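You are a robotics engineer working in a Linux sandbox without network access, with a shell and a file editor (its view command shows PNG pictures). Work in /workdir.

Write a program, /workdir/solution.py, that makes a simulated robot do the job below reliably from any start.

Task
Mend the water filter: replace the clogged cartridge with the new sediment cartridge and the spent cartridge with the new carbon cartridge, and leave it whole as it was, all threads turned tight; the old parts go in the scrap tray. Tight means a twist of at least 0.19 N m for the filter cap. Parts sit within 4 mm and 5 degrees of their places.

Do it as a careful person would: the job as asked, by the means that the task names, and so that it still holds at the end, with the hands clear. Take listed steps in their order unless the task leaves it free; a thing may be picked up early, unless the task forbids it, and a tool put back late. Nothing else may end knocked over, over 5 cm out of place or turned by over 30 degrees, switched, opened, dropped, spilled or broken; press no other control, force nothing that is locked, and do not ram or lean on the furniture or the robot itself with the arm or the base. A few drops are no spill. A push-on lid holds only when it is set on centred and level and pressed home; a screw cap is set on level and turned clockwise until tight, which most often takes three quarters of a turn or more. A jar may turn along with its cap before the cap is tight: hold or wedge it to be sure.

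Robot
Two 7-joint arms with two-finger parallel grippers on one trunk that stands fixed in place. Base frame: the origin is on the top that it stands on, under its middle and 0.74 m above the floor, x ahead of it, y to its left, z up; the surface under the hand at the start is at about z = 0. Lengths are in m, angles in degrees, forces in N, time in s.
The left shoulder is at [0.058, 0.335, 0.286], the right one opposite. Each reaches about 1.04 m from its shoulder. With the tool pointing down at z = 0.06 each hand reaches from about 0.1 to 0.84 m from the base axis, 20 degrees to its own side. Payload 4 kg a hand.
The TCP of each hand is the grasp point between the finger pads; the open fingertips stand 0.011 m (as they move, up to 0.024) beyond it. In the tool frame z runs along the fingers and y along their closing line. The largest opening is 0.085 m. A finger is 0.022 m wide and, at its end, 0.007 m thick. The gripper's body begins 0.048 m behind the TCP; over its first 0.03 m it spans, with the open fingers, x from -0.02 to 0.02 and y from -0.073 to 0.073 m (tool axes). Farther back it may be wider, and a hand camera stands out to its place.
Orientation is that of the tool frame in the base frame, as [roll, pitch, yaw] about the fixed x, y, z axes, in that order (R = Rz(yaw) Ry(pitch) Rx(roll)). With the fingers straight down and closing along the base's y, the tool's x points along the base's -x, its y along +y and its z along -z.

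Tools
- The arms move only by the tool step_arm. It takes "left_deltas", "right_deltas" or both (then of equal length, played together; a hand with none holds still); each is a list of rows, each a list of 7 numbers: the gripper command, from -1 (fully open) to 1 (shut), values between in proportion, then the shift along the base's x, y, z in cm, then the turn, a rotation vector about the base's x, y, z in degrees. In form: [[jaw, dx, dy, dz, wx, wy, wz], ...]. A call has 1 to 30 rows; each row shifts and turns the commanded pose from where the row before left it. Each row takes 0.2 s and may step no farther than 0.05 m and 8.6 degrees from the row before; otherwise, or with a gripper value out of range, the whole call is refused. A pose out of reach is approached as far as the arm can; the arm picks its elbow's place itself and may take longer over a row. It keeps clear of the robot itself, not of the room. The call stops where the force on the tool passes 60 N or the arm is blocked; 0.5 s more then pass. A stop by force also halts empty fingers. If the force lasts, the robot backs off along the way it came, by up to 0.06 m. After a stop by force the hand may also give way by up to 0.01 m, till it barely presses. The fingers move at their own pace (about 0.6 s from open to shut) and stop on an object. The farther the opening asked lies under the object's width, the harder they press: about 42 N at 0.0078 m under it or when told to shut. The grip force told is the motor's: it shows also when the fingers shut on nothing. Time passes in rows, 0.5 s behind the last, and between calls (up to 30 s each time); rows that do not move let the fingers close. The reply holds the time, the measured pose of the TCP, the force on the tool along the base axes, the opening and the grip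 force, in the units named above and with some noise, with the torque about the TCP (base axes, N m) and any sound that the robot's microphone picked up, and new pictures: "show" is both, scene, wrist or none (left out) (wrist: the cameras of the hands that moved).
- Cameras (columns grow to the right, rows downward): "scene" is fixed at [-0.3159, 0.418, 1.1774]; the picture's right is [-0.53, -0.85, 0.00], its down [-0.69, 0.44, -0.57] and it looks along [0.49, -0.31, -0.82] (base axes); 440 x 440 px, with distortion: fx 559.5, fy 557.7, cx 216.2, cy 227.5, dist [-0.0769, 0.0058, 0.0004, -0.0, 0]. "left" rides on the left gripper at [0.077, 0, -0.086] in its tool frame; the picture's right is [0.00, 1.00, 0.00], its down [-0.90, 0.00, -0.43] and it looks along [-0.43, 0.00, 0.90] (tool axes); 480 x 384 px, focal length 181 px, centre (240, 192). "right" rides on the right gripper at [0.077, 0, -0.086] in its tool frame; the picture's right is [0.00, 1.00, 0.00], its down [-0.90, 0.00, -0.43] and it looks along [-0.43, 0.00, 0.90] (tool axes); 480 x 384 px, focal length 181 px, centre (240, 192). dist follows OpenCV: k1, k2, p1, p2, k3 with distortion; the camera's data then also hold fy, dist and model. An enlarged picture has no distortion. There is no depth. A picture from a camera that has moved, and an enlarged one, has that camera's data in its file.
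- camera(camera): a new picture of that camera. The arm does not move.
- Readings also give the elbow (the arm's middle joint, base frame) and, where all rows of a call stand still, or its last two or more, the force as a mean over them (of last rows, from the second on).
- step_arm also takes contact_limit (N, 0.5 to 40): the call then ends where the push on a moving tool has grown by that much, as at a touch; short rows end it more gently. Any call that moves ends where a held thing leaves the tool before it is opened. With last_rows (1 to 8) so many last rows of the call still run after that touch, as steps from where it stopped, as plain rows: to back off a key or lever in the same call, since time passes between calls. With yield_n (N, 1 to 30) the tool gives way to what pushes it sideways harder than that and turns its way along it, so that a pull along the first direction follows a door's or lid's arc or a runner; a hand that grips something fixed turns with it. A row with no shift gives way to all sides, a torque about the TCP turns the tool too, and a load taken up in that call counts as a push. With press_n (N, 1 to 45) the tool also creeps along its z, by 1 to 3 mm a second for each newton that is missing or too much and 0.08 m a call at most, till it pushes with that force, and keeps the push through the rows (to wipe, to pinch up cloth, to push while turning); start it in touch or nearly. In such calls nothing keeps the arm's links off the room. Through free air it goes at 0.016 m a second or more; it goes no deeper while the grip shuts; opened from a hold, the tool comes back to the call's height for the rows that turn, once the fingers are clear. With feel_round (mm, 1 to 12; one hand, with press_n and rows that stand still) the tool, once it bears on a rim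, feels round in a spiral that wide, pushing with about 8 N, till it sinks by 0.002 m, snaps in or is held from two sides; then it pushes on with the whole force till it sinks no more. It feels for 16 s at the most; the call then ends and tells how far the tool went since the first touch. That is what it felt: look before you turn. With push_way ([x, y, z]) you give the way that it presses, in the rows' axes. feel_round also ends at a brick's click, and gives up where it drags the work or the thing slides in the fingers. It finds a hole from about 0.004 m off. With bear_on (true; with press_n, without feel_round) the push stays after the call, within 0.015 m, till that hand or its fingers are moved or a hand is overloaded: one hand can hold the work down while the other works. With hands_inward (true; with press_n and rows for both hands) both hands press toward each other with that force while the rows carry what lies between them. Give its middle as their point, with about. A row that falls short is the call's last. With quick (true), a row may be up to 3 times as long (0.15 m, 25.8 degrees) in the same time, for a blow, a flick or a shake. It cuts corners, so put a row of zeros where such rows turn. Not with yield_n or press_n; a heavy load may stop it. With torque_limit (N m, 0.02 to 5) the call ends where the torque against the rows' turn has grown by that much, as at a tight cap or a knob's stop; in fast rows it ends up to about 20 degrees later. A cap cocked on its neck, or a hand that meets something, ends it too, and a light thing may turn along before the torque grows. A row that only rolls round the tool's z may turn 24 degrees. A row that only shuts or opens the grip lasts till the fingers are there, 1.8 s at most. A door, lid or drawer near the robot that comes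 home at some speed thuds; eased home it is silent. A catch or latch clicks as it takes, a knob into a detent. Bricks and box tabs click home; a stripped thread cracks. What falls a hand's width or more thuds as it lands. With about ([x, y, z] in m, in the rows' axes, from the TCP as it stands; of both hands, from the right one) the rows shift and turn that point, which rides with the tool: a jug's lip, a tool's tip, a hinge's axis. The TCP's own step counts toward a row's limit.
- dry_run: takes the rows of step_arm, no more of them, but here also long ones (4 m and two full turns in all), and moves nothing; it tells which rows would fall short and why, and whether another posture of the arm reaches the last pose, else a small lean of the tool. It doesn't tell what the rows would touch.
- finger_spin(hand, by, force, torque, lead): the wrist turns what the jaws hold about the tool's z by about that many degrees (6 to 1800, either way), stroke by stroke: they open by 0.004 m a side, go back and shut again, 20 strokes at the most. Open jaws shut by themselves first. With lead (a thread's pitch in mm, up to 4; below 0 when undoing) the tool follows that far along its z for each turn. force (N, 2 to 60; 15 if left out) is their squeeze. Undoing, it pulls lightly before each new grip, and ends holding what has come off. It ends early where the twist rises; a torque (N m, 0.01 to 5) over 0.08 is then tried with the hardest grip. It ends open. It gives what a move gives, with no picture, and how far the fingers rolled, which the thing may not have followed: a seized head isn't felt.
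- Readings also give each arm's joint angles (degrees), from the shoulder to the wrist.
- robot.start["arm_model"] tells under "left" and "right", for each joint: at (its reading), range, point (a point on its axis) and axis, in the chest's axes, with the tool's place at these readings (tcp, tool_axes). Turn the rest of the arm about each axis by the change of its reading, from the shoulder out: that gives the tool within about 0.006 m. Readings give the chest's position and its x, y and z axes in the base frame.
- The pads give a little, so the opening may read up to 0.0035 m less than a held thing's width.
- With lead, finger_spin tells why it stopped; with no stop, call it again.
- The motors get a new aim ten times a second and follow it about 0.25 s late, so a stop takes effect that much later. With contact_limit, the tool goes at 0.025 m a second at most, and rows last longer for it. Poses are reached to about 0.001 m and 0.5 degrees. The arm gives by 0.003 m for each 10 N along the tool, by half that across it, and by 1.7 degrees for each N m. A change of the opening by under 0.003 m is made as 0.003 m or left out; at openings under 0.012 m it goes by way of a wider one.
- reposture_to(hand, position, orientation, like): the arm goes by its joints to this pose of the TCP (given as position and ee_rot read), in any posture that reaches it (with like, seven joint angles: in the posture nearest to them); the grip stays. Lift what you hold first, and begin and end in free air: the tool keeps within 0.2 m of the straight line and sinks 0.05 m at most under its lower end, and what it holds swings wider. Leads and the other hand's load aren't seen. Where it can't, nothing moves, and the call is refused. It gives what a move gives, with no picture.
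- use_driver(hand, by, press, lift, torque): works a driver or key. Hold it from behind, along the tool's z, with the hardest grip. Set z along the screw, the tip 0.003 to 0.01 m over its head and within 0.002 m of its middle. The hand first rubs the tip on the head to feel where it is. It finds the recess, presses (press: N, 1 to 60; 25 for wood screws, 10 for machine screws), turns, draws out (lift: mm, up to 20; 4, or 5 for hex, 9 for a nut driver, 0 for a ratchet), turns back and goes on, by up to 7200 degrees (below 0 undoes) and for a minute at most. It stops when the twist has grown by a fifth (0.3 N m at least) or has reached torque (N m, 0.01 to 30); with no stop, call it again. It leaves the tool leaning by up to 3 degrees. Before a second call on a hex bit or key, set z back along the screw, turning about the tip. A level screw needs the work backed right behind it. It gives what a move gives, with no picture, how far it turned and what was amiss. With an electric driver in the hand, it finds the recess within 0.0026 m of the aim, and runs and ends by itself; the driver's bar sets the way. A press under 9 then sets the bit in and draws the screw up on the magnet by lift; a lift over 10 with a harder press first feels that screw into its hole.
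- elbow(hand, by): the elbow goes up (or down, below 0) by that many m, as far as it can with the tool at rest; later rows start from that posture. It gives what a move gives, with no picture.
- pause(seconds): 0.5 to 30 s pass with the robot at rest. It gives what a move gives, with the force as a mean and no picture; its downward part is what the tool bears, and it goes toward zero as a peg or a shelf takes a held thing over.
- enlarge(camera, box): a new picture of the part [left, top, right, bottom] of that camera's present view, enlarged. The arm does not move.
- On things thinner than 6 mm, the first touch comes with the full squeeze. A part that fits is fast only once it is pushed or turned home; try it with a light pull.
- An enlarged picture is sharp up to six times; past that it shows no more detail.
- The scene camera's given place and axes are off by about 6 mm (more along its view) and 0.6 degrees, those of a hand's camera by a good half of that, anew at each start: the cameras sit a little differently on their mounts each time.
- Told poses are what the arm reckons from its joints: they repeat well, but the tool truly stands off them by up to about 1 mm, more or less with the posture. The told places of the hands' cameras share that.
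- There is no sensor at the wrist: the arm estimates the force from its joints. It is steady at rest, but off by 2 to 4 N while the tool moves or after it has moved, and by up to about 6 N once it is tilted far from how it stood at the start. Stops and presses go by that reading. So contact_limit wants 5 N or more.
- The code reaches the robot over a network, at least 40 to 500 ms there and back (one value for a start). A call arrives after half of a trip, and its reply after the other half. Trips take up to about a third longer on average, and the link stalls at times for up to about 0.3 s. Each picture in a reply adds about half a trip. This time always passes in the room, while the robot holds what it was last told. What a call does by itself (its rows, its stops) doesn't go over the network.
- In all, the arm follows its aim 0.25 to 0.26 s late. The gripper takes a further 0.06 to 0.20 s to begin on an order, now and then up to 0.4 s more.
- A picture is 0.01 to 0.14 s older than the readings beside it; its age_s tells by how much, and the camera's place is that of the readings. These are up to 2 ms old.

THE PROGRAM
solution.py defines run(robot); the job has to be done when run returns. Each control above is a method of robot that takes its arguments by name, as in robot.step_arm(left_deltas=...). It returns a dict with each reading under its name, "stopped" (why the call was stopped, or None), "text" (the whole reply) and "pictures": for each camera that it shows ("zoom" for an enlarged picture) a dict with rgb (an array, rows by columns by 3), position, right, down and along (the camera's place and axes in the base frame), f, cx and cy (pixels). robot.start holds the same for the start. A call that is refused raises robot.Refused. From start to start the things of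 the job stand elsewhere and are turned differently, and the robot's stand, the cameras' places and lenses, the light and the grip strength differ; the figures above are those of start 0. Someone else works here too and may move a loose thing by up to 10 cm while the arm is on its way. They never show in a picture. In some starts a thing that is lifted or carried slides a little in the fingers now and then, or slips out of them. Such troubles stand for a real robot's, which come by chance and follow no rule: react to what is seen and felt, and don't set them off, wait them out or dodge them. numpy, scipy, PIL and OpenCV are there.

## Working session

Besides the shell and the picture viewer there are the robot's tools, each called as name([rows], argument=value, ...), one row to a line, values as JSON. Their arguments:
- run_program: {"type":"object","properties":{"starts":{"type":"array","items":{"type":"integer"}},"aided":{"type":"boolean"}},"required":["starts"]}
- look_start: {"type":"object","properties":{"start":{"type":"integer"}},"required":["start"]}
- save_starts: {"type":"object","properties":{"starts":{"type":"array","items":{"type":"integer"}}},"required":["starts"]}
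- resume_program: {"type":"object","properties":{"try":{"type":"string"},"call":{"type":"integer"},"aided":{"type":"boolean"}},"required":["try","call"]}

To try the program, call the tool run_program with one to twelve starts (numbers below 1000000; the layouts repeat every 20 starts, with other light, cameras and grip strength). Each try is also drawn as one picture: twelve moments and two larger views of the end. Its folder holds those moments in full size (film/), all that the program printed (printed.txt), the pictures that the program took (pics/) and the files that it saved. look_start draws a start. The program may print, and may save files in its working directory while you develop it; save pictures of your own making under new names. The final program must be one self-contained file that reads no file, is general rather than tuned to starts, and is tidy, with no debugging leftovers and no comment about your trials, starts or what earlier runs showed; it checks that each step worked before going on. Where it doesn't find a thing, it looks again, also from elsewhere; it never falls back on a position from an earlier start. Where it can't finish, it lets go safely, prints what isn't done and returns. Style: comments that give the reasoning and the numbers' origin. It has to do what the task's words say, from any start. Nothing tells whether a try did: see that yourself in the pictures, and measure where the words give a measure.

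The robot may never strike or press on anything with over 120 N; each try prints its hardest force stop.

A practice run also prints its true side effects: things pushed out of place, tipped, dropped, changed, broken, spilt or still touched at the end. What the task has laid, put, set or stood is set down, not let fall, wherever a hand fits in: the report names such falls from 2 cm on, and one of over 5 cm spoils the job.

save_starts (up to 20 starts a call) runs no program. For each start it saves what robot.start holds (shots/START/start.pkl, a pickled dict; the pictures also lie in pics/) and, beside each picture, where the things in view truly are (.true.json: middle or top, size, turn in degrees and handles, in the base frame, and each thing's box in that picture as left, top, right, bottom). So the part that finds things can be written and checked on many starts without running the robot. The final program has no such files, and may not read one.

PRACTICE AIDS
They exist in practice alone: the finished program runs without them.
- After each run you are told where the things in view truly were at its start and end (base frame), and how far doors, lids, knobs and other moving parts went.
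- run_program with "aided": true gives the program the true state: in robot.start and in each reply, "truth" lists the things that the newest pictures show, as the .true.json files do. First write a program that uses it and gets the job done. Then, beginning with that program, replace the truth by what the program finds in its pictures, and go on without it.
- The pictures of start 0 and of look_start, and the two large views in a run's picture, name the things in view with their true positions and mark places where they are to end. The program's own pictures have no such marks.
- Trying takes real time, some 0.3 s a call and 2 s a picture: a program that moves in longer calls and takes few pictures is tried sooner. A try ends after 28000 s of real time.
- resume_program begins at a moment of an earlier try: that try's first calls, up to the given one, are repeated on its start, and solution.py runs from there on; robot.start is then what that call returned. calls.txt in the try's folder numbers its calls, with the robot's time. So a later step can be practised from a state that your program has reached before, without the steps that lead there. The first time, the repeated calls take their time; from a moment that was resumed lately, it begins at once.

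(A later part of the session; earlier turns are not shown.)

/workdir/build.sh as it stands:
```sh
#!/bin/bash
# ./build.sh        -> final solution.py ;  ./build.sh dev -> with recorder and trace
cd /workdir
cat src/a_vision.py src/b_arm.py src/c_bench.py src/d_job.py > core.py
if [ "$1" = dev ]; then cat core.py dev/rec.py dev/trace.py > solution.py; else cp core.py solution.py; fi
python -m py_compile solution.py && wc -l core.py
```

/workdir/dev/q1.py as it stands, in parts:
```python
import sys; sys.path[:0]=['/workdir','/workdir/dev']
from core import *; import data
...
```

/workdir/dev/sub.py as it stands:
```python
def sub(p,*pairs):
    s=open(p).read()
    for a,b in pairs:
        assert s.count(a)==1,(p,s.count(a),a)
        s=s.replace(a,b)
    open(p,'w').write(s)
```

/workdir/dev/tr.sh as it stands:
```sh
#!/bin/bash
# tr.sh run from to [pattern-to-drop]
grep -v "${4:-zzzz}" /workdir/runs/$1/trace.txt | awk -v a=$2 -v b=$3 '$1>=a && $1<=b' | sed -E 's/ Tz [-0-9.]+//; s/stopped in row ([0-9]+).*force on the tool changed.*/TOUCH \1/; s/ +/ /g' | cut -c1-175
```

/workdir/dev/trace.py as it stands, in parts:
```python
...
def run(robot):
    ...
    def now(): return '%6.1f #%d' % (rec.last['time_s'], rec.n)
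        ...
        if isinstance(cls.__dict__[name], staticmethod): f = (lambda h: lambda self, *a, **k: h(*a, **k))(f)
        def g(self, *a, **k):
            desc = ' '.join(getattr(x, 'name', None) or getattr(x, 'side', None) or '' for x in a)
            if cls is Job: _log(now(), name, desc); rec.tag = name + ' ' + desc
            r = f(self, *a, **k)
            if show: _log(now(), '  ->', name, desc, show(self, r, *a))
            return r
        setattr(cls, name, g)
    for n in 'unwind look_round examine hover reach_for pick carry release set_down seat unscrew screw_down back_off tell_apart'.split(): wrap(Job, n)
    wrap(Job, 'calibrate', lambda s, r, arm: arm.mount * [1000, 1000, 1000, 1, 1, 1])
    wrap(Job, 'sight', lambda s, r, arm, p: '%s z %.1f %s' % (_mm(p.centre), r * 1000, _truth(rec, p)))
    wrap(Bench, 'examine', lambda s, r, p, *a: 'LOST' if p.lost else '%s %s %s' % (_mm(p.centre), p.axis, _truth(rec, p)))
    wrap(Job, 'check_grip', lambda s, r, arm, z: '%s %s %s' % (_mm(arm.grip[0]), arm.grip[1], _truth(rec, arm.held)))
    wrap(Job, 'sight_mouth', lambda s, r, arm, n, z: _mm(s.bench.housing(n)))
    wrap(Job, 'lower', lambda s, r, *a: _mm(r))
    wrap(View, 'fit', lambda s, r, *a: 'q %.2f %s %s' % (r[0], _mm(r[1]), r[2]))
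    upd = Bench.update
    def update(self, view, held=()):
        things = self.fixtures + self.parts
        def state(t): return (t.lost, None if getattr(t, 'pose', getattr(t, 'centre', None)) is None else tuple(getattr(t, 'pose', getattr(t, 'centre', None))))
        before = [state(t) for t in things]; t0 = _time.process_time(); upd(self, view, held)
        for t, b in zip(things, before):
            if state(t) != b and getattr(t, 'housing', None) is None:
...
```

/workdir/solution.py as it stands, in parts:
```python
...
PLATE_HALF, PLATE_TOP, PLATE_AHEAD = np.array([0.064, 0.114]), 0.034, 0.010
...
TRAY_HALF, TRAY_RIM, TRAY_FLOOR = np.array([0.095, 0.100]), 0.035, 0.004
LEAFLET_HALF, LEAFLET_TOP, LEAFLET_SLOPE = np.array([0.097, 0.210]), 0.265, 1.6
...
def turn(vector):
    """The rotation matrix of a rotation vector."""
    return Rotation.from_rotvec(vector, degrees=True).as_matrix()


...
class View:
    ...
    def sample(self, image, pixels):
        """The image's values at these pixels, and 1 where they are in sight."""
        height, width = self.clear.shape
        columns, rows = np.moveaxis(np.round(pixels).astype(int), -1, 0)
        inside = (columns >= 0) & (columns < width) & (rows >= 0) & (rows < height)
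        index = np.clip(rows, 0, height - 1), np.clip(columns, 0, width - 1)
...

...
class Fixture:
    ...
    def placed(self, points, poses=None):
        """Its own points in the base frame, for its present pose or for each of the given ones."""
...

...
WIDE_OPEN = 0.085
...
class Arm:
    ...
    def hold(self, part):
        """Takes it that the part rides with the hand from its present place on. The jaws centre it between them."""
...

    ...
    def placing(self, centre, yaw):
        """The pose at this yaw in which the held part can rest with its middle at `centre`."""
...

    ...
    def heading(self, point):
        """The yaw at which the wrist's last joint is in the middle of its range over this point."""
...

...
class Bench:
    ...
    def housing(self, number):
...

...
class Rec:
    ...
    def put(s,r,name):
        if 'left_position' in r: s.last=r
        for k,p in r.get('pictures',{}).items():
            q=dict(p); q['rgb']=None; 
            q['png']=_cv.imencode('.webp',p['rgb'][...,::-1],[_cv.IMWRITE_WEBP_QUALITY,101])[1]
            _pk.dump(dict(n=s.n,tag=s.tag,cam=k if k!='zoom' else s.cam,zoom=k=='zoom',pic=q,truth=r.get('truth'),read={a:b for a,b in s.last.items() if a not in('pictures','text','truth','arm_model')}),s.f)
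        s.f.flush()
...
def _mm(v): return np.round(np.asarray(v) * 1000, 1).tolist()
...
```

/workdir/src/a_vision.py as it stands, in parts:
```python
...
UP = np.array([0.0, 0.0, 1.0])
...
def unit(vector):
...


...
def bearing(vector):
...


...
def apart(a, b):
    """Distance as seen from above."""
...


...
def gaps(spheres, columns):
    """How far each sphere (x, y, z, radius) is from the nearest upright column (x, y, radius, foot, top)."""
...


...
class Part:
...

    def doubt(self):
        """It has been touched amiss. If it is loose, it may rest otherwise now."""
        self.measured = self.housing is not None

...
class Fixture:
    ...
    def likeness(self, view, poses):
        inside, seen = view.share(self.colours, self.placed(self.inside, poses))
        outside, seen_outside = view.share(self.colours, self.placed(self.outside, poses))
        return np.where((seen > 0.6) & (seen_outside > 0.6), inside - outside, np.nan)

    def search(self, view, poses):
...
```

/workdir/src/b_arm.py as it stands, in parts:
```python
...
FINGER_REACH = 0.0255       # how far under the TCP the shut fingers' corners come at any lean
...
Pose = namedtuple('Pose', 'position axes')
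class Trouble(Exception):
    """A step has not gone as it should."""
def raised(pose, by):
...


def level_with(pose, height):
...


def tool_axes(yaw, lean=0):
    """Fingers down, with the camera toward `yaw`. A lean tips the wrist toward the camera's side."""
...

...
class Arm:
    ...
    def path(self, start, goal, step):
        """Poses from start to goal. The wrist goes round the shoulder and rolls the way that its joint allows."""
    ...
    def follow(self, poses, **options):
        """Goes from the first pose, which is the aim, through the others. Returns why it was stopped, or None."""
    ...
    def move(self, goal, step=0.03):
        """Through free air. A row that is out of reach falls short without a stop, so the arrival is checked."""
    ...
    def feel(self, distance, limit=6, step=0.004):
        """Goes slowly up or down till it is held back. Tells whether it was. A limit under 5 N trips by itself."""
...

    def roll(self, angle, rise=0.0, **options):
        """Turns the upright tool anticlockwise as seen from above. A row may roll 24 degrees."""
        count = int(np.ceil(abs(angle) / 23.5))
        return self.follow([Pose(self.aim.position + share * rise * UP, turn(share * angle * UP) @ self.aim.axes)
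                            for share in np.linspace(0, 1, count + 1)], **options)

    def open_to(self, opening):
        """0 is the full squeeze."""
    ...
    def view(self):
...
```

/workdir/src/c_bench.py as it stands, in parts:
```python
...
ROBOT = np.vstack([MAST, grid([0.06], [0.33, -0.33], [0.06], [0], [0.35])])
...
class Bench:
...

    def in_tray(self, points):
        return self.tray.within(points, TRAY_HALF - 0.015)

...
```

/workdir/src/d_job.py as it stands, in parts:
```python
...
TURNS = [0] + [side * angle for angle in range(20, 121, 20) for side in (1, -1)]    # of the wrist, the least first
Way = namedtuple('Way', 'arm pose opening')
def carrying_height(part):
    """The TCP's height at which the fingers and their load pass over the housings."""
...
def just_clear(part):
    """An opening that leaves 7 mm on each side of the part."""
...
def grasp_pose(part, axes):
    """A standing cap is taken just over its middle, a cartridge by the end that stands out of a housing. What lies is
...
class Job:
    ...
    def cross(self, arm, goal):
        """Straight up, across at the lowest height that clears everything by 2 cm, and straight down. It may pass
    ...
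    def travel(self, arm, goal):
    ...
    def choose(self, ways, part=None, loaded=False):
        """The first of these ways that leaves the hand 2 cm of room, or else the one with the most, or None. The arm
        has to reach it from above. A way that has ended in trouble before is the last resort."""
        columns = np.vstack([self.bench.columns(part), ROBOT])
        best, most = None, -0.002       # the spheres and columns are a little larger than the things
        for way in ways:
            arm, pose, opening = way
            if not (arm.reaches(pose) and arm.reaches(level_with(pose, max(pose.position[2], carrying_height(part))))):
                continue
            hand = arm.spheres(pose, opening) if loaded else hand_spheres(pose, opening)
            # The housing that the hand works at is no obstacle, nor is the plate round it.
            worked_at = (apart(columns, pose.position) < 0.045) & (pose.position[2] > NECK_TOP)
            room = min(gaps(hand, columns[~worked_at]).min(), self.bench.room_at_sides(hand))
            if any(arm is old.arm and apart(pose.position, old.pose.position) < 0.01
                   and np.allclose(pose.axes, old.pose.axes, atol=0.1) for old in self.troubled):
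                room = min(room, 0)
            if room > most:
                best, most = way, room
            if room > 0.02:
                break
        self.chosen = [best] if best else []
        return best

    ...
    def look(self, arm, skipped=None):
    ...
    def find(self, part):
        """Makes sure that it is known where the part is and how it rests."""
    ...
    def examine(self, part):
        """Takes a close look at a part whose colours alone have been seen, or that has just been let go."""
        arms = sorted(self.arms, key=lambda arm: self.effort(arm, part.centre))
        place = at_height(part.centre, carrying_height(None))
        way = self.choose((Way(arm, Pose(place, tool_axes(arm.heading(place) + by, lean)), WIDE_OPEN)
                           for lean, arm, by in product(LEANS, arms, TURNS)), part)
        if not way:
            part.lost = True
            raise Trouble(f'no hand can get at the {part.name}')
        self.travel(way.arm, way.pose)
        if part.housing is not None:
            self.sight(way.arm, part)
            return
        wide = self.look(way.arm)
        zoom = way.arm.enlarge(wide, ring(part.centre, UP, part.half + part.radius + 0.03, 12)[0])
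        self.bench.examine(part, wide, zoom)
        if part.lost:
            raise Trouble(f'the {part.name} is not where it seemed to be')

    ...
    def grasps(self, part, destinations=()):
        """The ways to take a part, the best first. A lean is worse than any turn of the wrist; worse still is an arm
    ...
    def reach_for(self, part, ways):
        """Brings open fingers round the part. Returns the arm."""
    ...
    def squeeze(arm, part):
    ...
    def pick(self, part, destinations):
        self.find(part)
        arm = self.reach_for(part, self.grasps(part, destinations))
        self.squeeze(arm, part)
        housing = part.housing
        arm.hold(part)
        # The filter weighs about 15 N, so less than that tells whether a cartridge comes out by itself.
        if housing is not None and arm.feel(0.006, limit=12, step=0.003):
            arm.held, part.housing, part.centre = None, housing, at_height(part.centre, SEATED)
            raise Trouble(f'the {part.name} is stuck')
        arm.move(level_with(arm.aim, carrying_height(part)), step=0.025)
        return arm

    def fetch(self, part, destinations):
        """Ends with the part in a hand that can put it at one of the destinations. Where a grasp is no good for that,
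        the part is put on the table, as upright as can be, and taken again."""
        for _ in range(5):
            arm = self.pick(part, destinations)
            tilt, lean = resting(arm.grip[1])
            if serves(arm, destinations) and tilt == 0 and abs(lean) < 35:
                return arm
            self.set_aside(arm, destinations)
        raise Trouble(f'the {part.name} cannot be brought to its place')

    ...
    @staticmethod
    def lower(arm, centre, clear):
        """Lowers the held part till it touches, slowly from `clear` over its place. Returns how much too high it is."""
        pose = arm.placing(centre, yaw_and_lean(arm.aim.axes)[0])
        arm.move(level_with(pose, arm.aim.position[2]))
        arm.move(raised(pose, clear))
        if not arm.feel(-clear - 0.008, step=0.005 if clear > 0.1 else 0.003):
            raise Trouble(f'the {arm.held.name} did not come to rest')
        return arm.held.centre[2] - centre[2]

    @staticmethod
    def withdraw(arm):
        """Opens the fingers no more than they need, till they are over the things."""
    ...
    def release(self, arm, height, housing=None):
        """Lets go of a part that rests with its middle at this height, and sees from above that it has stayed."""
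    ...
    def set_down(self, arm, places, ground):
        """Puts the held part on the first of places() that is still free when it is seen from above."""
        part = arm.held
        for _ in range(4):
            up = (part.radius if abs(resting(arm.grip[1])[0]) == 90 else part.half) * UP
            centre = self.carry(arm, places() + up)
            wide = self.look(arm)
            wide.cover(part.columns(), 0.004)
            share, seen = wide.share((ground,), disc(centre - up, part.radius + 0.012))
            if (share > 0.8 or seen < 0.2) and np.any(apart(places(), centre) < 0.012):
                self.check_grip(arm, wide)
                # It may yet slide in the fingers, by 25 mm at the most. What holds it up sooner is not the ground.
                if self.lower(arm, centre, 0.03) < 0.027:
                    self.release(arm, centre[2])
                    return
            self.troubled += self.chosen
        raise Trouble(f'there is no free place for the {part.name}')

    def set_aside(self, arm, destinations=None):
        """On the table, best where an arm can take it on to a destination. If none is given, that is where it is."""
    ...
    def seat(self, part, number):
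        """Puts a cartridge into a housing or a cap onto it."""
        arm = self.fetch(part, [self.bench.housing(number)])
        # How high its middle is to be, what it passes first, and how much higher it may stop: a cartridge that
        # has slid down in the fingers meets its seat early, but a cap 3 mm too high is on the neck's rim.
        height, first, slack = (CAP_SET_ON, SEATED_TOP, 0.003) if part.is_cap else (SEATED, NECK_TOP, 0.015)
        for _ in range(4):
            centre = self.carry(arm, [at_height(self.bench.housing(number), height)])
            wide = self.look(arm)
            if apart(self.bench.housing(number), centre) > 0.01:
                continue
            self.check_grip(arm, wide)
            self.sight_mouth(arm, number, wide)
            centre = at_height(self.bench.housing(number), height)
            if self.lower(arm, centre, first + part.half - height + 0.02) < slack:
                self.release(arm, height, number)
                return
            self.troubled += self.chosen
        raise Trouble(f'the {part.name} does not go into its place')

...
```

View /workdir/runs/022_start11/film.png

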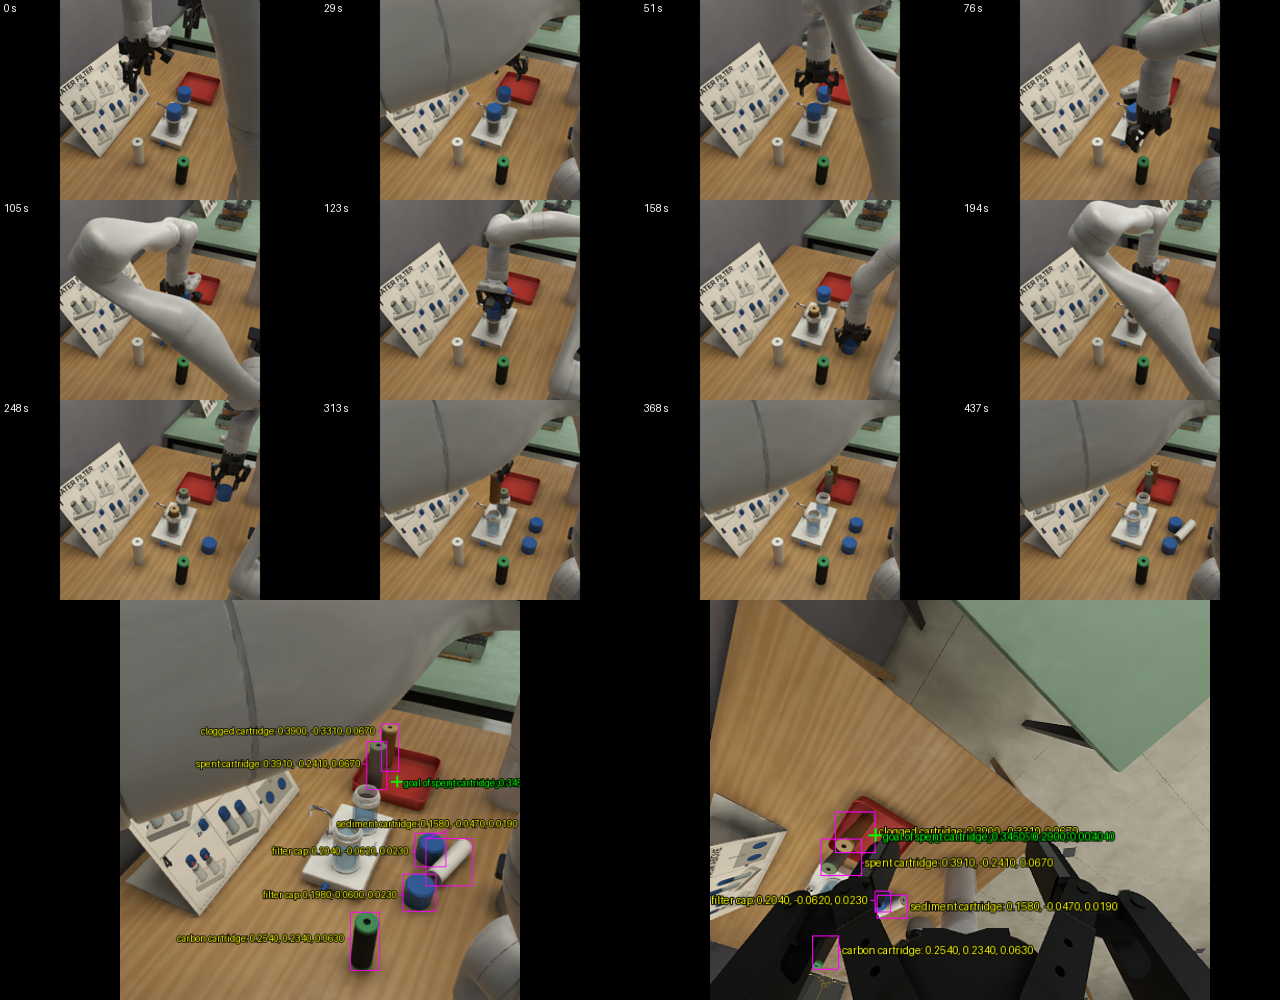

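```bash
cd /workdir && sed -n 268,284p src/d_job.py && cat > /tmp/ed.py <<'E'
import sys; sys.path.insert(0,'/workdir/dev')
from sub import sub
sub('/workdir/src/a_vision.py',
('''    def doubt(self):
        """It has been touched amiss. If it is loose, it may rest otherwise now."""
''','''    def doubt(self):
        """If it is loose, it may rest otherwise than it was thought to, and needs a new look."""
'''),
('''        return np.where((seen > 0.6) & (seen_outside > 0.6), inside - outside, np.nan)
''','''        # From under 30 degrees of elevation the table's gloss looks white, and outlines are too flat to judge.
        steep = view.eye[2] > 0.58 * apart(poses, view.eye)
        return np.where(steep & (seen > 0.6) & (seen_outside > 0.6), inside - outside, np.nan)
'''))
sub('/workdir/src/d_job.py',
('''        if not way:
            raise Trouble(f'no hand can get at the {part.name}')
        # At 0.19''','''        if not way:
            part.doubt()
            raise Trouble(f'no hand can get at the {part.name}')
        # At 0.19'''),
('''        # The filter weighs about 15 N, so less than that tells whether a cartridge comes out by itself.
        if housing is not None and arm.feel(0.006, limit=12, step=0.003):
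''','''        if housing is not None and arm.tug():
'''),
('''    def fetch(self, part, destinations):
''','''    def roll_clear(self, part):
        """Rolls a lying part toward its more open side under the shut fingertips. They go twice as far as it does, so
        their width of 22 mm is good for a roll of 18."""
        across, columns = np.cross(UP, part.axis), np.vstack([self.bench.columns(part), ROBOT])
        spine = part.centre + np.outer([-1, 0, 1], part.half * part.axis)
        toward = max(across, -across, key=lambda to: gaps(np.column_stack([spine + 0.03 * to, [0] * 3]), columns).min())
        top = part.centre + (part.radius + FINGER_REACH) * UP - 0.009 * toward
        way = self.choose((Way(arm, Pose(top, tool_axes(bearing(to))), 0)
                           for arm, to in product(self.arms, (toward, -toward))), part)
        if way:
            arm, pose, _ = way
            self.travel(arm, level_with(pose, carrying_height(None)))
            arm.open_to(0)
            arm.move(raised(pose, 0.015))
            part.doubt()
            if arm.feel(-0.025):
                arm.follow([Pose(arm.aim.position + 0.003 * row * toward, pose.axes) for row in range(13)], press_n=4)
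            arm.move(level_with(arm.aim, carrying_height(None)))
            self.withdraw(arm)

    def make_room(self, part):
        """Where no hand can get at a part, a loose part next to it is put further away, or else it is rolled clear."""
        for _ in range(4):
            self.find(part)
            if self.choose(self.grasps(part), part):
                return
            beside = [other for other in self.bench.loose_beside(part) if self.choose(self.grasps(other), other)]
            if beside:
                away = [part.centre + 0.25 * unit(beside[0].centre - part.centre)]
                self.set_aside(self.pick(beside[0], away), away)
            elif part.lying:
                self.roll_clear(part)

    def fetch(self, part, destinations):
'''),
('''        for _ in range(5):
            arm = self.pick(part, destinations)
''','''        for _ in range(5):
            self.make_room(part)
            arm = self.pick(part, destinations)
'''),
('''    def lower(arm, centre, clear):
        """Lowers the held part till it touches, slowly from `clear` over its place. Returns how much too high it is."""
''','''    def lower(arm, centre, clear, slack):
        """Lowers the held part till it touches, slowly from `clear` over its place. Tells whether it has come to rest
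        there, less than `slack` too high."""
'''),
('''        if not arm.feel(-clear - 0.008, step=0.005 if clear > 0.1 else 0.003):
            raise Trouble(f'the {arm.held.name} did not come to rest')
        return arm.held.centre[2] - centre[2]
''','''        touched = arm.feel(-clear - 0.008, step=0.005 if clear > 0.1 else 0.003)
        return touched and arm.held.centre[2] < centre[2] + slack
'''),
('''self.lower(arm, centre, 0.03) < 0.027:''','''self.lower(arm, centre, 0.03, 0.027):'''),
('''            if self.lower(arm, centre, first + part.half - height + 0.02) < slack:
''','''            # A cap that has slid in the fingers may have caught the thread all the same, and would lift the filter.
            if self.lower(arm, centre, first + part.half - height + 0.02, slack) or part.is_cap and arm.tug():
'''))
sub('/workdir/src/b_arm.py',
('''    def roll(self, angle''','''    def tug(self):
        """Tells whether what it holds is fast to the filter, by a pull under the 15 N that would lift that."""
        return self.feel(0.006, limit=12, step=0.003)

    def roll(self, angle'''))
sub('/workdir/src/c_bench.py',
('''    def in_tray(self, points):
''','''    def loose_beside(self, part):
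        """The other loose parts within a hand's width of it, the nearest first."""
        loose = [it for it in self.parts if it is not part and it.housing is None and not it.lost]
        return sorted((it for it in loose if apart(it.centre, part.centre) < 0.13),
                      key=lambda it: apart(it.centre, part.centre))

    def in_tray(self, points):
'''))
E
python /tmp/ed.py && ./build.sh && sed -i "s/wrap(Job, 'lower', lambda s, r, \*a: _mm(r))/wrap(Job, 'lower', lambda s, r, arm, c, *a: '%s %s' % (r, _mm(arm.held.centre[2] - c[2])))/; s/'unwind look_round/'make_room roll_clear unwind look_round/" dev/trace.py; head -50 dev/t3.py
```

```text
        self.travel(way.arm, level_with(way.pose, max(way.pose.position[2] + 0.06, 0.19)))
        self.sight(way.arm, part)
        return way

    def reach_for(self, part, ways):
        """Brings open fingers round the part. Returns the arm."""
        arm, grasp, opening = self.hover(part, ways)
        grasp = grasp_pose(part, grasp.axes)
        arm.open_to(opening)
        arm.move(level_with(grasp, arm.aim.position[2]))
        # It feels its way for as long as a finger may land on the part.
        arm.move(raised(grasp, 0.06))
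        if arm.feel(-0.06, step=0.005):
            part.doubt()
            raise Trouble(f'the fingers met something on their way to the {part.name}')
        # It may have been moved meanwhile. Between wide open fingers it shows well enough to measure it again.
        if part.upright and opening == WIDE_OPEN:
1634 core.py
import sys; sys.path.insert(0,'dev')
from data import *; from v0 import *
np.set_printoptions(precision=2,suppress=True,linewidth=150)
M=pickle.load(open('dev/mounts.pkl','rb'))
S={}
for run in ['010_start%d'%i for i in (1,4,5,6)]:
  for e in load(run):
    if e['zoom'] or e['cam']=='scene' or not e['tag'].startswith(('survey','put','high','far','over','parked','calib')): continue
    v=View(pic(e),M[run,e['cam']]); im=v.rgb; r,g,b=np.moveaxis(im,2,0)
    w=(r-b)/(r+b+1); k=(r-g)/(r+g+1); m=(w>.2)&(w<.6)&(k>.07)&(k<.25)&(r>50); wood=np.median(im[m],0)
    S.setdefault(('wood','abs'),[]).append([*np.log(wood[[0,2]]/wood[1]),wood.sum()/3])
    for t in e['truth']:
        if 'cartridge' not in t['name'] and 'cap' not in t['name']: continue
        c=np.array(t['centre']); hh=t['size'][2]/2; rr=t['size'][0]/2
        if t['tilt']>3 or 0.07<c[2]<0.12 and 'cap' not in t['name']: continue
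        n=unit((v.eye-c)*[1,1,0]); s=np.cross(UP,n)
        for nm,P in(('body',c+rr*n),('end',c+hh*UP+.65*rr*s),('hole',c+hh*UP)):
            if nm=='body' and np.hypot(*(v.eye-c)[:2])<.06: continue
            u=v.project(P)
            if not(3<u[0]<476 and 3<u[1]<222) or (P-v.eye)@v.A[:,2]<0: continue
            col=im[int(u[1]+.5),int(u[0]+.5)]+4
            S.setdefault((t['name'],nm),[]).append([*np.log(col[[0,2]]/col[1]),col.sum()/wood.sum()])
for k,v in S.items(): print(k,len(v),'r/g',np.percentile(v,[10,50,90],axis=0)[:,0],'b/g',np.percentile(v,[10,50,90],axis=0)[:,1],'lum',np.percentile(v,[10,50,90],axis=0)[:,2])
W=[]
for s in range(20):
    st=pickle.load(open(f'shots/{s}/start.pkl','rb'))
    for c,p in st['pictures'].items():
        im=cv2.GaussianBlur(p['rgb'].astype(np.float32),(0,0),1); r,g,b=np.moveaxis(im,2,0)
        w=(r-b)/(r+b+1); k=(r-g)/(r+g+1); m=(w>.2)&(w<.6)&(k>.07)&(k<.25)&(r>50); wood=np.median(im[m],0); W.append([*np.log(wood[[0,2]]/wood[1]),wood.mean()])
print(np.percentile(W,[0,10,50,90,100],axis=0))
```

```bash
cd /workdir && cat > /tmp/ed.py <<'E'
import sys; sys.path.insert(0,'/workdir/dev')
from sub import sub
sub('/workdir/src/d_job.py',
('''Way(arm, Pose(top, tool_axes(bearing(to))), 0)''','''Way(arm, Pose(top, tool_axes(bearing(to))), 0.015)'''),
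('''            arm, pose, _ = way
            self.travel(arm, level_with(pose, carrying_height(None)))
            arm.open_to(0)
''','''            arm, pose, opening = way
            self.travel(arm, level_with(pose, carrying_height(None)))
            arm.open_to(opening)
'''),
('''            arm.move(level_with(arm.aim, carrying_height(None)))
            self.withdraw(arm)
''','''            self.withdraw(arm)
'''))
E
python /tmp/ed.py
cat > dev/lay.py <<'E'

# ---- development only: lays a new cartridge against something, then sees whether it is taken and stood up again
import random as _random
def _lay(job, part, kind):
    b = job.bench; cands = []
    def sides(fix, half, ahead, gap):
        for n in ([1, 0], [-1, 0], [0, 1], [0, -1]):
            n = np.array([*n, 0.]); t = np.cross(UP, n)
            for s in (0, 0.04, -0.04):
                p = n * (np.abs(n[:2]) @ half + gap) + s * t + [ahead, 0, 0]
                cands.append((fix.placed(p[None])[0], turn(fix.pose * UP) @ -n))
    if kind == 'plate': sides(b.filter, PLATE_HALF, PLATE_AHEAD, 0.055)
    if kind == 'tray': sides(b.tray, TRAY_HALF, 0, 0.055)
    if kind == 'intray':
        sides(b.tray, TRAY_HALF, 0, -0.06); cands = [(p + TRAY_FLOOR * UP, -n) for p, n in cands[::3]]
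    if kind == 'leaflet': sides(b.leaflet, LEAFLET_HALF, 0, 0.055); cands = cands[3:6]
    _random.shuffle(cands)
    job.find(part)
    arms = sorted(job.arms, key=lambda a: apart(a.shoulder, cands[0][0]))
    arm = job.reach_for(part, [Way(a, grasp_pose(part, tool_axes(a.heading(part.centre) + by, -50)), WIDE_OPEN) for a in arms for by in TURNS])
    job.squeeze(arm, part); arm.hold(part); arm.move(level_with(arm.aim, .32))
    for place, inward in cands:
        along = np.cross(UP, inward)
        way = job.choose([Way(arm, arm.placing(place + part.radius * UP, bearing(a)), just_clear(part)) for a in (along, -along)], part, True)
        if way: break
    else: print('LAY: no place'); job.set_aside(arm); return
    job.travel(arm, level_with(way.pose, .32)); arm.move(raised(way.pose, .02)); arm.feel(-.03); job.release(arm, place[2] + part.radius)
    for _ in range(2):
        toward = inward
        top = part.centre + (part.radius + FINGER_REACH) * UP - 0.009 * toward
        way = job.choose((Way(a, Pose(top, tool_axes(bearing(to))), .015) for a, to in product(job.arms, (toward, -toward))), part)
        if not way: print('LAY: no roll'); break
        arm, pose, opening = way; before = part.centre
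        job.travel(arm, level_with(pose, .24)); arm.open_to(opening); arm.move(raised(pose, .015)); part.doubt()
        if arm.feel(-0.025): arm.follow([Pose(arm.aim.position + 0.003 * row * toward, pose.axes) for row in range(13)], press_n=4)
        job.withdraw(arm); job.find(part)
        print('LAY', kind, 'rolled', _mm((part.centre - before) @ toward), 'gap', _mm(0.055 - part.radius - (part.centre - place) @ toward), 'way', bool(job.choose(job.grasps(part), part)))
_steps = Job.steps
def _test_steps(self):
    _random.seed(int(abs(sum(self.robot.start['left_position'])) * 1e5))
    s = _steps(self)[:5]; b = self.bench
    kinds = _random.sample(['plate', 'tray', 'intray', 'leaflet'], 2)
    for part, kind in zip(b.new, kinds):
        def stand(part=part):
            arm = self.fetch(part, [b.housing(0)]); self.set_aside(arm); print('STOOD', part.name)
        s += [('lay ' + kind, partial(_lay, self, part, kind)), ('stand', stand)]
    return s + [('away', self.clear_away)]
Job.steps = _test_steps
E
./build.sh dev; cat dev/lay.py >> solution.py; python -m py_compile solution.py
```

```text
1633 core.py
```

run_program(starts=[0,1,2,3,11,13], aided=true)

```text
start 0: the program ran to its end; ended at 279 s after 159 calls; force stops 0; side effects: none; picture: runs/023_start0/film.png
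truly, at the start (base frame, m): sediment cartridge middle [0.251, 0.265, 0.063], turned 91.0 degrees; carbon cartridge middle [0.332, 0.221, 0.063], turned 120.0 degrees; filter cap middle [0.255, 0.058, 0.146], turned -90.0 degrees; filter cap middle [0.255, -0.058, 0.146], turned -90.0 degrees; clogged cartridge middle [0.255, 0.058, 0.101], turned -90.0 degrees; spent cartridge middle [0.255, -0.058, 0.101], turned -90.0 degrees; scrap tray top [0.245, -0.29, 0.004], turned -90.0 degrees; leaflet middle [0.545, 0.035, 0.133], turned -85.0 degrees; water filter middle [0.283, 0.009, 0.068], turned -90.0 degrees; scrap tray middle [0.245, -0.29, 0.018], turned -90.0 degrees
truly, at the end (base frame, m): sediment cartridge middle [0.301, 0.32, 0.063], turned -171.0 degrees; carbon cartridge middle [0.26, 0.22, 0.063], turned 146.0 degrees; filter cap middle [0.255, 0.058, 0.146], turned -90.0 degrees; filter cap middle [0.255, -0.058, 0.146], turned -90.0 degrees; clogged cartridge middle [0.255, 0.058, 0.101], turned -90.0 degrees; spent cartridge middle [0.255, -0.058, 0.101], turned -90.0 degrees; scrap tray top [0.245, -0.29, 0.004], turned -90.0 degrees
LAY: no place
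STOOD sediment cartridge
LAY: no place
STOOD carbon cartridge
The filter is mended.
end  278.6 #159

start 1: the program ran to its end; ended at 121 s after 79 calls; force stops 0; side effects: none; picture: runs/023_start1/film.png
truly, at the start (base frame, m): sediment cartridge middle [0.237, 0.006, 0.063], turned -35.0 degrees; carbon cartridge middle [0.59, 0.193, 0.063], turned 39.0 degrees; filter cap middle [0.355, 0.008, 0.146], turned -90.0 degrees; filter cap middle [0.355, -0.108, 0.146], turned -90.0 degrees; clogged cartridge middle [0.355, 0.008, 0.101], turned -90.0 degrees; spent cartridge middle [0.355, -0.108, 0.101], turned -90.0 degrees; scrap tray top [0.345, -0.34, 0.004], turned -90.0 degrees; leaflet middle [0.588, -0.146, 0.133], turned -90.0 degrees; scrap tray middle [0.345, -0.34, 0.018], turned -90.0 degrees; water filter middle [0.383, -0.041, 0.068], turned -90.0 degrees
truly, at the end (base frame, m): sediment cartridge middle [0.237, 0.006, 0.063], turned -35.0 degrees; carbon cartridge middle [0.59, 0.193, 0.063], turned 39.0 degrees; filter cap middle [0.355, 0.008, 0.146], turned -90.0 degrees; filter cap middle [0.355, -0.108, 0.146], turned -90.0 degrees; clogged cartridge middle [0.355, 0.008, 0.101], turned -90.0 degrees; spent cartridge middle [0.355, -0.108, 0.101], turned -90.0 degrees; scrap tray top [0.345, -0.34, 0.004], turned -90.0 degrees
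  89.2 #48 Trying to lay plate: no hand can get at the sediment cartridge.
  95.0 #52 Trying to lay plate: no hand can get at the sediment cartridge.
  97.2 #55 Trying to lay plate: no hand can get at the sediment cartridge.
  99.5 #58 Trying to lay plate: no hand can get at the sediment cartridge.
 101.8 #61 Trying to lay plate: no hand can get at the sediment cartridge.
 104.0 #64 Trying to lay plate: no hand can get at the sediment cartridge.
 106.0 #67 Trying to lay plate: no hand can get at the sediment cartridge.
 108.2 #70 Trying to lay plate: no hand can get at the sediment cartridge.
 110.6 #73 Trying to lay plate: no hand can get at the sediment cartridge.
 112.8 #76 Trying to lay plate: no hand can get at the sediment cartridge.
Not done: lay plate, stand, lay leaflet, stand, away.
end  120.6 #79

start 2: the program ran to its end; ended at 120 s after 71 calls; force stops 0; side effects: none; picture: runs/023_start2/film.png
truly, at the start (base frame, m): sediment cartridge middle [0.172, 0.135, 0.063], turned 153.0 degrees; carbon cartridge middle [0.34, 0.276, 0.063], turned 113.0 degrees; filter cap middle [0.305, 0.108, 0.146], turned -90.0 degrees; filter cap middle [0.305, -0.008, 0.146], turned -90.0 degrees; clogged cartridge middle [0.305, 0.108, 0.101], turned -90.0 degrees; spent cartridge middle [0.305, -0.008, 0.101], turned -90.0 degrees; scrap tray top [0.295, -0.24, 0.004], turned -90.0 degrees; leaflet middle [0.597, 0.15, 0.133], turned -90.0 degrees; water filter middle [0.333, 0.059, 0.068], turned -90.0 degrees; scrap tray middle [0.295, -0.24, 0.018], turned -90.0 degrees
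truly, at the end (base frame, m): sediment cartridge middle [0.172, 0.135, 0.063], turned 153.0 degrees; carbon cartridge middle [0.34, 0.276, 0.063], turned 113.0 degrees; filter cap middle [0.305, 0.108, 0.146], turned -90.0 degrees; filter cap middle [0.305, -0.008, 0.146], turned -90.0 degrees; clogged cartridge middle [0.305, 0.108, 0.101], turned -90.0 degrees; spent cartridge middle [0.305, -0.008, 0.101], turned -90.0 degrees
  78.5 #39 Trying to lay tray: no hand can get at the sediment cartridge.
  83.9 #43 Trying to lay tray: no hand can get at the sediment cartridge.
  87.0 #46 Trying to lay tray: no hand can get at the sediment cartridge.
  90.1 #49 Trying to lay tray: no hand can get at the sediment cartridge.
  93.2 #52 Trying to lay tray: no hand can get at the sediment cartridge.
  96.2 #55 Trying to lay tray: no hand can get at the sediment cartridge.
  99.2 #58 Trying to lay tray: no hand can get at the sediment cartridge.
 102.2 #61 Trying to lay tray: no hand can get at the sediment cartridge.
 105.1 #64 Trying to lay tray: no hand can get at the sediment cartridge.
 108.0 #67 Trying to lay tray: no hand can get at the sediment cartridge.
Not done: lay tray, stand, lay leaflet, stand, away.
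end  119.8 #71

start 3: the program ran to its end; ended at 454 s after 248 calls; force stops 0; side effects: none; picture: runs/023_start3/film.png
truly, at the start (base frame, m): sediment cartridge middle [0.195, 0.134, 0.063], turned -111.0 degrees; carbon cartridge middle [0.334, 0.245, 0.063], turned 86.0 degrees; filter cap middle [0.305, 0.108, 0.146], turned -90.0 degrees; filter cap middle [0.305, -0.008, 0.146], turned -90.0 degrees; clogged cartridge middle [0.305, 0.108, 0.101], turned -90.0 degrees; spent cartridge middle [0.305, -0.008, 0.101], turned -90.0 degrees; scrap tray top [0.295, -0.24, 0.004], turned -90.0 degrees; water filter middle [0.333, 0.059, 0.068], turned -90.0 degrees; leaflet middle [0.582, 0.057, 0.133], turned -98.0 degrees; scrap tray middle [0.295, -0.24, 0.018], turned -90.0 degrees
truly, at the end (base frame, m): sediment cartridge middle [0.195, 0.134, 0.063], turned -111.0 degrees; carbon cartridge middle [0.334, 0.245, 0.063], turned 86.0 degrees; filter cap middle [0.305, 0.108, 0.146], turned -90.0 degrees; filter cap middle [0.305, -0.008, 0.146], turned -90.0 degrees; spent cartridge middle [0.305, -0.008, 0.101], turned -90.0 degrees
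  87.2 #51 Trying to lay leaflet: the sediment cartridge is not where it was.
 126.6 #73 Trying to lay leaflet: the sediment cartridge is not where it was.
 168.2 #95 Trying to lay leaflet: the sediment cartridge is not where it was.
 206.7 #116 Trying to lay leaflet: the sediment cartridge is not where it was.
 244.5 #137 Trying to lay leaflet: the sediment cartridge is not where it was.
 284.8 #158 Trying to lay leaflet: the sediment cartridge is not where it was.
 323.1 #179 Trying to lay leaflet: the sediment cartridge is not where it was.
 361.2 #200 Trying to lay leaflet: the sediment cartridge is not where it was.
 402.6 #221 Trying to lay leaflet: the sediment cartridge is not where it was.
 442.2 #243 Trying to lay leaflet: the sediment cartridge is not where it was.
Not done: lay leaflet, stand, lay plate, stand, away.
end  453.9 #248

start 11: the program ran to its end; ended at 880 s after 430 calls; force stops 0; side effects: none; picture: runs/023_start11/film.png
truly, at the start (base frame, m): sediment cartridge middle [0.424, 0.225, 0.063], turned -40.0 degrees; carbon cartridge middle [0.254, 0.234, 0.063], turned 154.0 degrees; filter cap middle [0.355, 0.058, 0.146], turned -90.0 degrees; filter cap middle [0.355, -0.058, 0.146], turned -90.0 degrees; clogged cartridge middle [0.355, 0.058, 0.101], turned -90.0 degrees; spent cartridge middle [0.355, -0.058, 0.101], turned -90.0 degrees; scrap tray top [0.345, -0.29, 0.004], turned -90.0 degrees; leaflet middle [0.659, 0.063, 0.133], turned -92.0 degrees; water filter middle [0.383, 0.009, 0.068], turned -90.0 degrees; scrap tray middle [0.345, -0.29, 0.018], turned -90.0 degrees
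truly, at the end (base frame, m): sediment cartridge middle [0.5, 0.38, 0.063], turned -88.0 degrees; carbon cartridge middle [0.32, 0.24, 0.063], turned 148.0 degrees; filter cap middle [0.355, 0.058, 0.146], turned -90.0 degrees; filter cap middle [0.355, -0.058, 0.146], turned -90.0 degrees; clogged cartridge middle [0.355, 0.058, 0.101], turned -90.0 degrees; spent cartridge middle [0.355, -0.058, 0.101], turned -90.0 degrees; scrap tray top [0.345, -0.29, 0.004], turned -90.0 degrees
 117.2 #57 Trying to lay leaflet: the right arm did not reach its goal.
 190.5 #92 Trying to lay leaflet: the right arm did not reach its goal.
 315.5 #147 Trying to lay leaflet: the right arm did not reach its goal.
 415.2 #191 Trying to lay leaflet: the right arm did not reach its goal.
 487.8 #227 Trying to lay leaflet: the right arm did not reach its goal.
 574.9 #270 Trying to lay leaflet: the right arm did not reach its goal.
 686.2 #323 Trying to lay leaflet: the sediment cartridge did not stay where it was put.
LAY: no place
STOOD sediment cartridge
LAY: no place
STOOD carbon cartridge
The filter is mended.
end  880.0 #430

start 13: the program ran to its end; ended at 119 s after 69 calls; force stops 0; side effects: none; picture: runs/023_start13/film.png
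truly, at the start (base frame, m): sediment cartridge middle [0.222, 0.069, 0.063], turned -132.0 degrees; carbon cartridge middle [0.393, 0.255, 0.063], turned 67.0 degrees; filter cap middle [0.355, 0.058, 0.146], turned -90.0 degrees; filter cap middle [0.355, -0.058, 0.146], turned -90.0 degrees; clogged cartridge middle [0.355, 0.058, 0.101], turned -90.0 degrees; spent cartridge middle [0.355, -0.058, 0.101], turned -90.0 degrees; scrap tray top [0.345, -0.29, 0.004], turned -90.0 degrees; leaflet middle [0.631, -0.083, 0.133], turned -82.0 degrees; water filter middle [0.383, 0.009, 0.068], turned -90.0 degrees; scrap tray middle [0.345, -0.29, 0.018], turned -90.0 degrees
truly, at the end (base frame, m): sediment cartridge middle [0.222, 0.069, 0.063], turned -132.0 degrees; carbon cartridge middle [0.393, 0.255, 0.063], turned 67.0 degrees; filter cap middle [0.355, 0.058, 0.146], turned -90.0 degrees; filter cap middle [0.355, -0.058, 0.146], turned -90.0 degrees; clogged cartridge middle [0.355, 0.058, 0.101], turned -90.0 degrees; spent cartridge middle [0.355, -0.058, 0.101], turned -90.0 degrees; scrap tray top [0.345, -0.29, 0.004], turned -90.0 degrees
  72.4 #37 Trying to lay intray: no hand can get at the sediment cartridge.
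  78.2 #41 Trying to lay intray: no hand can get at the sediment cartridge.
  81.6 #44 Trying to lay intray: no hand can get at the sediment cartridge.
  85.0 #47 Trying to lay intray: no hand can get at the sediment cartridge.
  88.7 #50 Trying to lay intray: no hand can get at the sediment cartridge.
  92.1 #53 Trying to lay intray: no hand can get at the sediment cartridge.
  95.5 #56 Trying to lay intray: no hand can get at the sediment cartridge.
  99.0 #59 Trying to lay intray: no hand can get at the sediment cartridge.
 102.5 #62 Trying to lay intray: no hand can get at the sediment cartridge.
 106.0 #65 Trying to lay intray: no hand can get at the sediment cartridge.
Not done: lay intray, stand, lay plate, stand, away.
end  118.4 #69
```

```bash
cd /workdir && wc -l src/*.py && dev/tr.sh 023_start3 80 100 | head -24; echo ....; dev/tr.sh 023_start11 100 118 "fit " | head -24; echo ....; dev/tr.sh 023_start11 660 690 "fit " | tail -22
```

```text
  490 src/a_vision.py
  263 src/b_arm.py
  208 src/c_bench.py
  672 src/d_job.py
 1633 total
 80.9 #43 step_arm r [0.1952, 0.1346, 0.1889] [179.9, -50.0, -6.2] F [-0.7, 0.5, 0.5] op 0.0851 [91, 42, -17, 93, 57, 82, -140] 
 80.9 #43 sight right sediment cartridge
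 80.9 #44 TRACK leaflet [ 0.5804 0.0621 -7.74 ] -> [ 0.574 0.054 -12. ] cpu 0.1
 80.9 #45 -> fit q 0.96 [193.9, 134.2, 63.8] [0. 0. 1.]
 80.9 #45 -> sight right sediment cartridge [193.9, 134.2, 62.5] z 63.8 err [-1.1, 0.2, -0.5] tilt 0
 82.3 #46 step_arm r [0.1952, 0.1348, 0.1892] [-180.0, -50.0, -6.2] F [-0.7, 0.5, 0.5] op 0.0851 [91, 42, -17, 93, 57, 82, -140] 
 83.3 #47 step_arm r [0.1942, 0.1346, 0.1893] [179.9, -50.0, -6.2] F [-0.4, 0.5, 0.6] op 0.0851 [91, 42, -17, 93, 57, 82, -140] 
 84.3 #48 step_arm r [0.1946, 0.1338, 0.182] [-180.0, -50.0, -6.2] F [-0.6, -0.4, 0.2] op 0.0851 [91, 43, -17, 93, 58, 81, -141] 
 87.2 #49 step_arm r [0.1941, 0.1335, 0.1223] [179.9, -50.1, -6.1] F [-0.8, 0.3, 3.2] op 0.0851 [92, 49, -15, 95, 60, 76, -147] 
 87.2 #49 sight right sediment cartridge
 87.2 #51 -> fit q 0.50 [195.7, 134.0, 60.2] [0. 0. 1.]
 87.2 #51 !!!!! TROUBLE the sediment cartridge is not where it was
 87.2 #51 back_off 
 89.5 #52 step_arm r [0.1949, 0.1342, 0.2394] [180.0, -49.9, -6.2] F [0.1, -0.4, 0.1] op 0.0851 [90, 38, -18, 90, 56, 86, -134] 
 90.3 #53 step_arm r [0.1949, 0.1342, 0.239] [179.9, -50.0, -6.2] F [0.1, -0.4, 0.0] op 0.0851 [90, 38, -18, 90, 56, 86, -134] 
 90.3 #53 look_round 
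 97.0 #54 step_arm r [0.305, -0.6506, 0.3782] [-179.9, 0.0, -51.9] F [0.1, 1.2, 0.5] op 0.0851 [-51, 12, 2, 80, -1, 88, 2] 
 98.0 #55 step_arm r [0.3048, -0.6498, 0.3806] [180.0, 0.0, -51.9] F [0.1, 0.7, 0.5] op 0.0851 [-51, 12, 2, 79, -1, 89, 1] 
 98.8 #56 reposture_to r [0.3048, -0.6499, 0.3804] [180.0, 0.1, -51.9] F [0.1, 0.6, 0.5] op 0.0851 [-51, 12, 2, 79, -1, 89, 1] 
....
 101.4 #52 step_arm r [0.4243, 0.2257, 0.1224] [-179.5, -50.0, 36.6] F [0.6, 0.8, 0.7] op 0.085 [69, 43, 3, 106, 125, 25, -149] 
 103.5 #53 step_arm r [0.4244, 0.2248, 0.1223] [-179.4, -49.9, 36.6] F [0.1, 0.7, 0.6] op 0.0382 [69, 43, 3, 106, 125, 25, -150] 
 106.2 #54 step_arm r [0.4233, 0.2255, 0.3194] [-179.4, -50.0, 36.5] F [-0.7, -2.0, -0.4] op 0.0382 [65, 24, -3, 94, 59, 28, -76] 
 112.9 #55 step_arm r [0.5044, 0.108, 0.3195] [-179.7, -50.0, 88.2] F [1.0, 1.3, -0.8] op 0.0382 [-10, 44, -65, 86, 0, 37, 54] 
 115.5 #56 step_arm r [0.5057, 0.1108, 0.122] [179.4, -50.9, 89.1] F [-2.2, -5.2, 38.9] op 0.0382 [-8, 63, -58, 98, 8, 13, 64] 
 117.2 #57 step_arm r [0.5065, 0.1114, 0.1001] [179.6, -50.2, 88.6] F [1.2, 5.0, 37.9] op 0.0378 [-7, 65, -56, 98, 9, 12, 64] 
 117.2 #57 !!!!! TROUBLE the right arm did not reach its goal
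 117.2 #57 back_off 
 117.2 #57 set_down right 
 117.2 #57 carry right 
....
 661.4 #310 step_arm r [0.5034, 0.1113, 0.1218] [179.1, -51.3, 89.4] F [-4.8, -4.2, 37.5] op 0.0382 [-9, 64, -60, 98, 16, 13, 58] 
 663.2 #311 step_arm r [0.5039, 0.111, 0.1001] [179.7, -50.5, 88.8] F [-4.1, 3.4, 35.2] op 0.0378 [-8, 66, -58, 98, 16, 12, 58] 
 665.1 #312 step_arm r [0.5035, 0.1117, 0.0875] [179.4, -50.5, 89.0] F [0.9, 2.5, -1.4] op 0.0378 [-7, 67, -57, 98, 17, 10, 58] TOUCH 6
 665.1 #312 release right 
 666.3 #313 step_arm r [0.5041, 0.1114, 0.0891] [179.4, -50.6, 88.9] F [0.8, 3.0, -1.6] op 0.0526 [-7, 67, -57, 98, 17, 10, 58] 
 668.5 #314 step_arm r [0.5035, 0.1111, 0.2418] [179.4, -50.5, 88.9] F [-0.1, 1.7, -2.4] op 0.0526 [-11, 52, -66, 93, 11, 26, 52] 
 669.7 #315 step_arm r [0.5043, 0.1116, 0.2393] [179.4, -50.6, 88.9] F [0.4, 1.8, -2.3] op 0.0526 [-11, 53, -66, 93, 11, 26, 52] 
 670.9 #316 step_arm r [0.5043, 0.1116, 0.2394] [179.4, -50.6, 88.9] F [0.3, 1.7, -2.3] op 0.085 [-11, 53, -66, 93, 11, 26, 52] 
 670.9 #316 examine sediment cartridge
 677.7 #317 step_arm r [0.3469, -0.623, 0.3661] [-179.8, -0.3, -39.4] F [0.7, 1.3, -1.9] op 0.085 [-55, 14, -12, 80, 3, 86, 4] 
 679.3 #318 step_arm r [0.3044, -0.6506, 0.3785] [-179.8, -0.2, -51.8] F [-1.3, 2.5, -0.6] op 0.085 [-59, 12, -8, 80, 2, 88, 0] 
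 680.5 #319 step_arm r [0.3049, -0.6493, 0.3793] [179.6, -0.1, -52.3] F [-1.5, 1.0, 0.8] op 0.085 [-58, 12, -8, 79, 2, 88, -2] 
 682.0 #320 reposture_to r [0.3046, -0.6504, 0.3802] [-179.9, -0.1, -51.9] F [-1.9, 1.5, 0.8] op 0.085 [-52, 12, 0, 79, 0, 89, 1] 
 686.2 #321 step_arm l [0.5037, 0.1111, 0.2408] [179.9, -0.2, -26.5] F [-0.5, 0.6, 2.6] op 0.085 [10, 31, -27, 81, 14, 71, -11] 
 686.2 #322 TRACK sediment cartridge [0.5039 0.1117 0.0195] -> [0.502 0.1126 0.0625] (array([0., 0., 1.]), 'err [-2.0, 0.6, -0.5] tilt 0') cpu 0.1
 686.2 #323 -> examine sediment cartridge [503.3, 112.0, 62.5] [0. 0. 1.] err [-0.7, 0.0, -0.5] tilt 0
 686.2 #323 !!!!! TROUBLE the sediment cartridge did not stay where it was put
 686.2 #323 back_off 
 689.3 #324 step_arm l [0.5033, 0.1119, 0.2406] [180.0, -0.2, -26.5] F [0.4, 0.7, 0.8] op 0.085 [10, 31, -27, 81, 14, 71, -11] 
 689.3 #324 reach_for sediment cartridge 
 689.3 #324 hover sediment cartridge 
```

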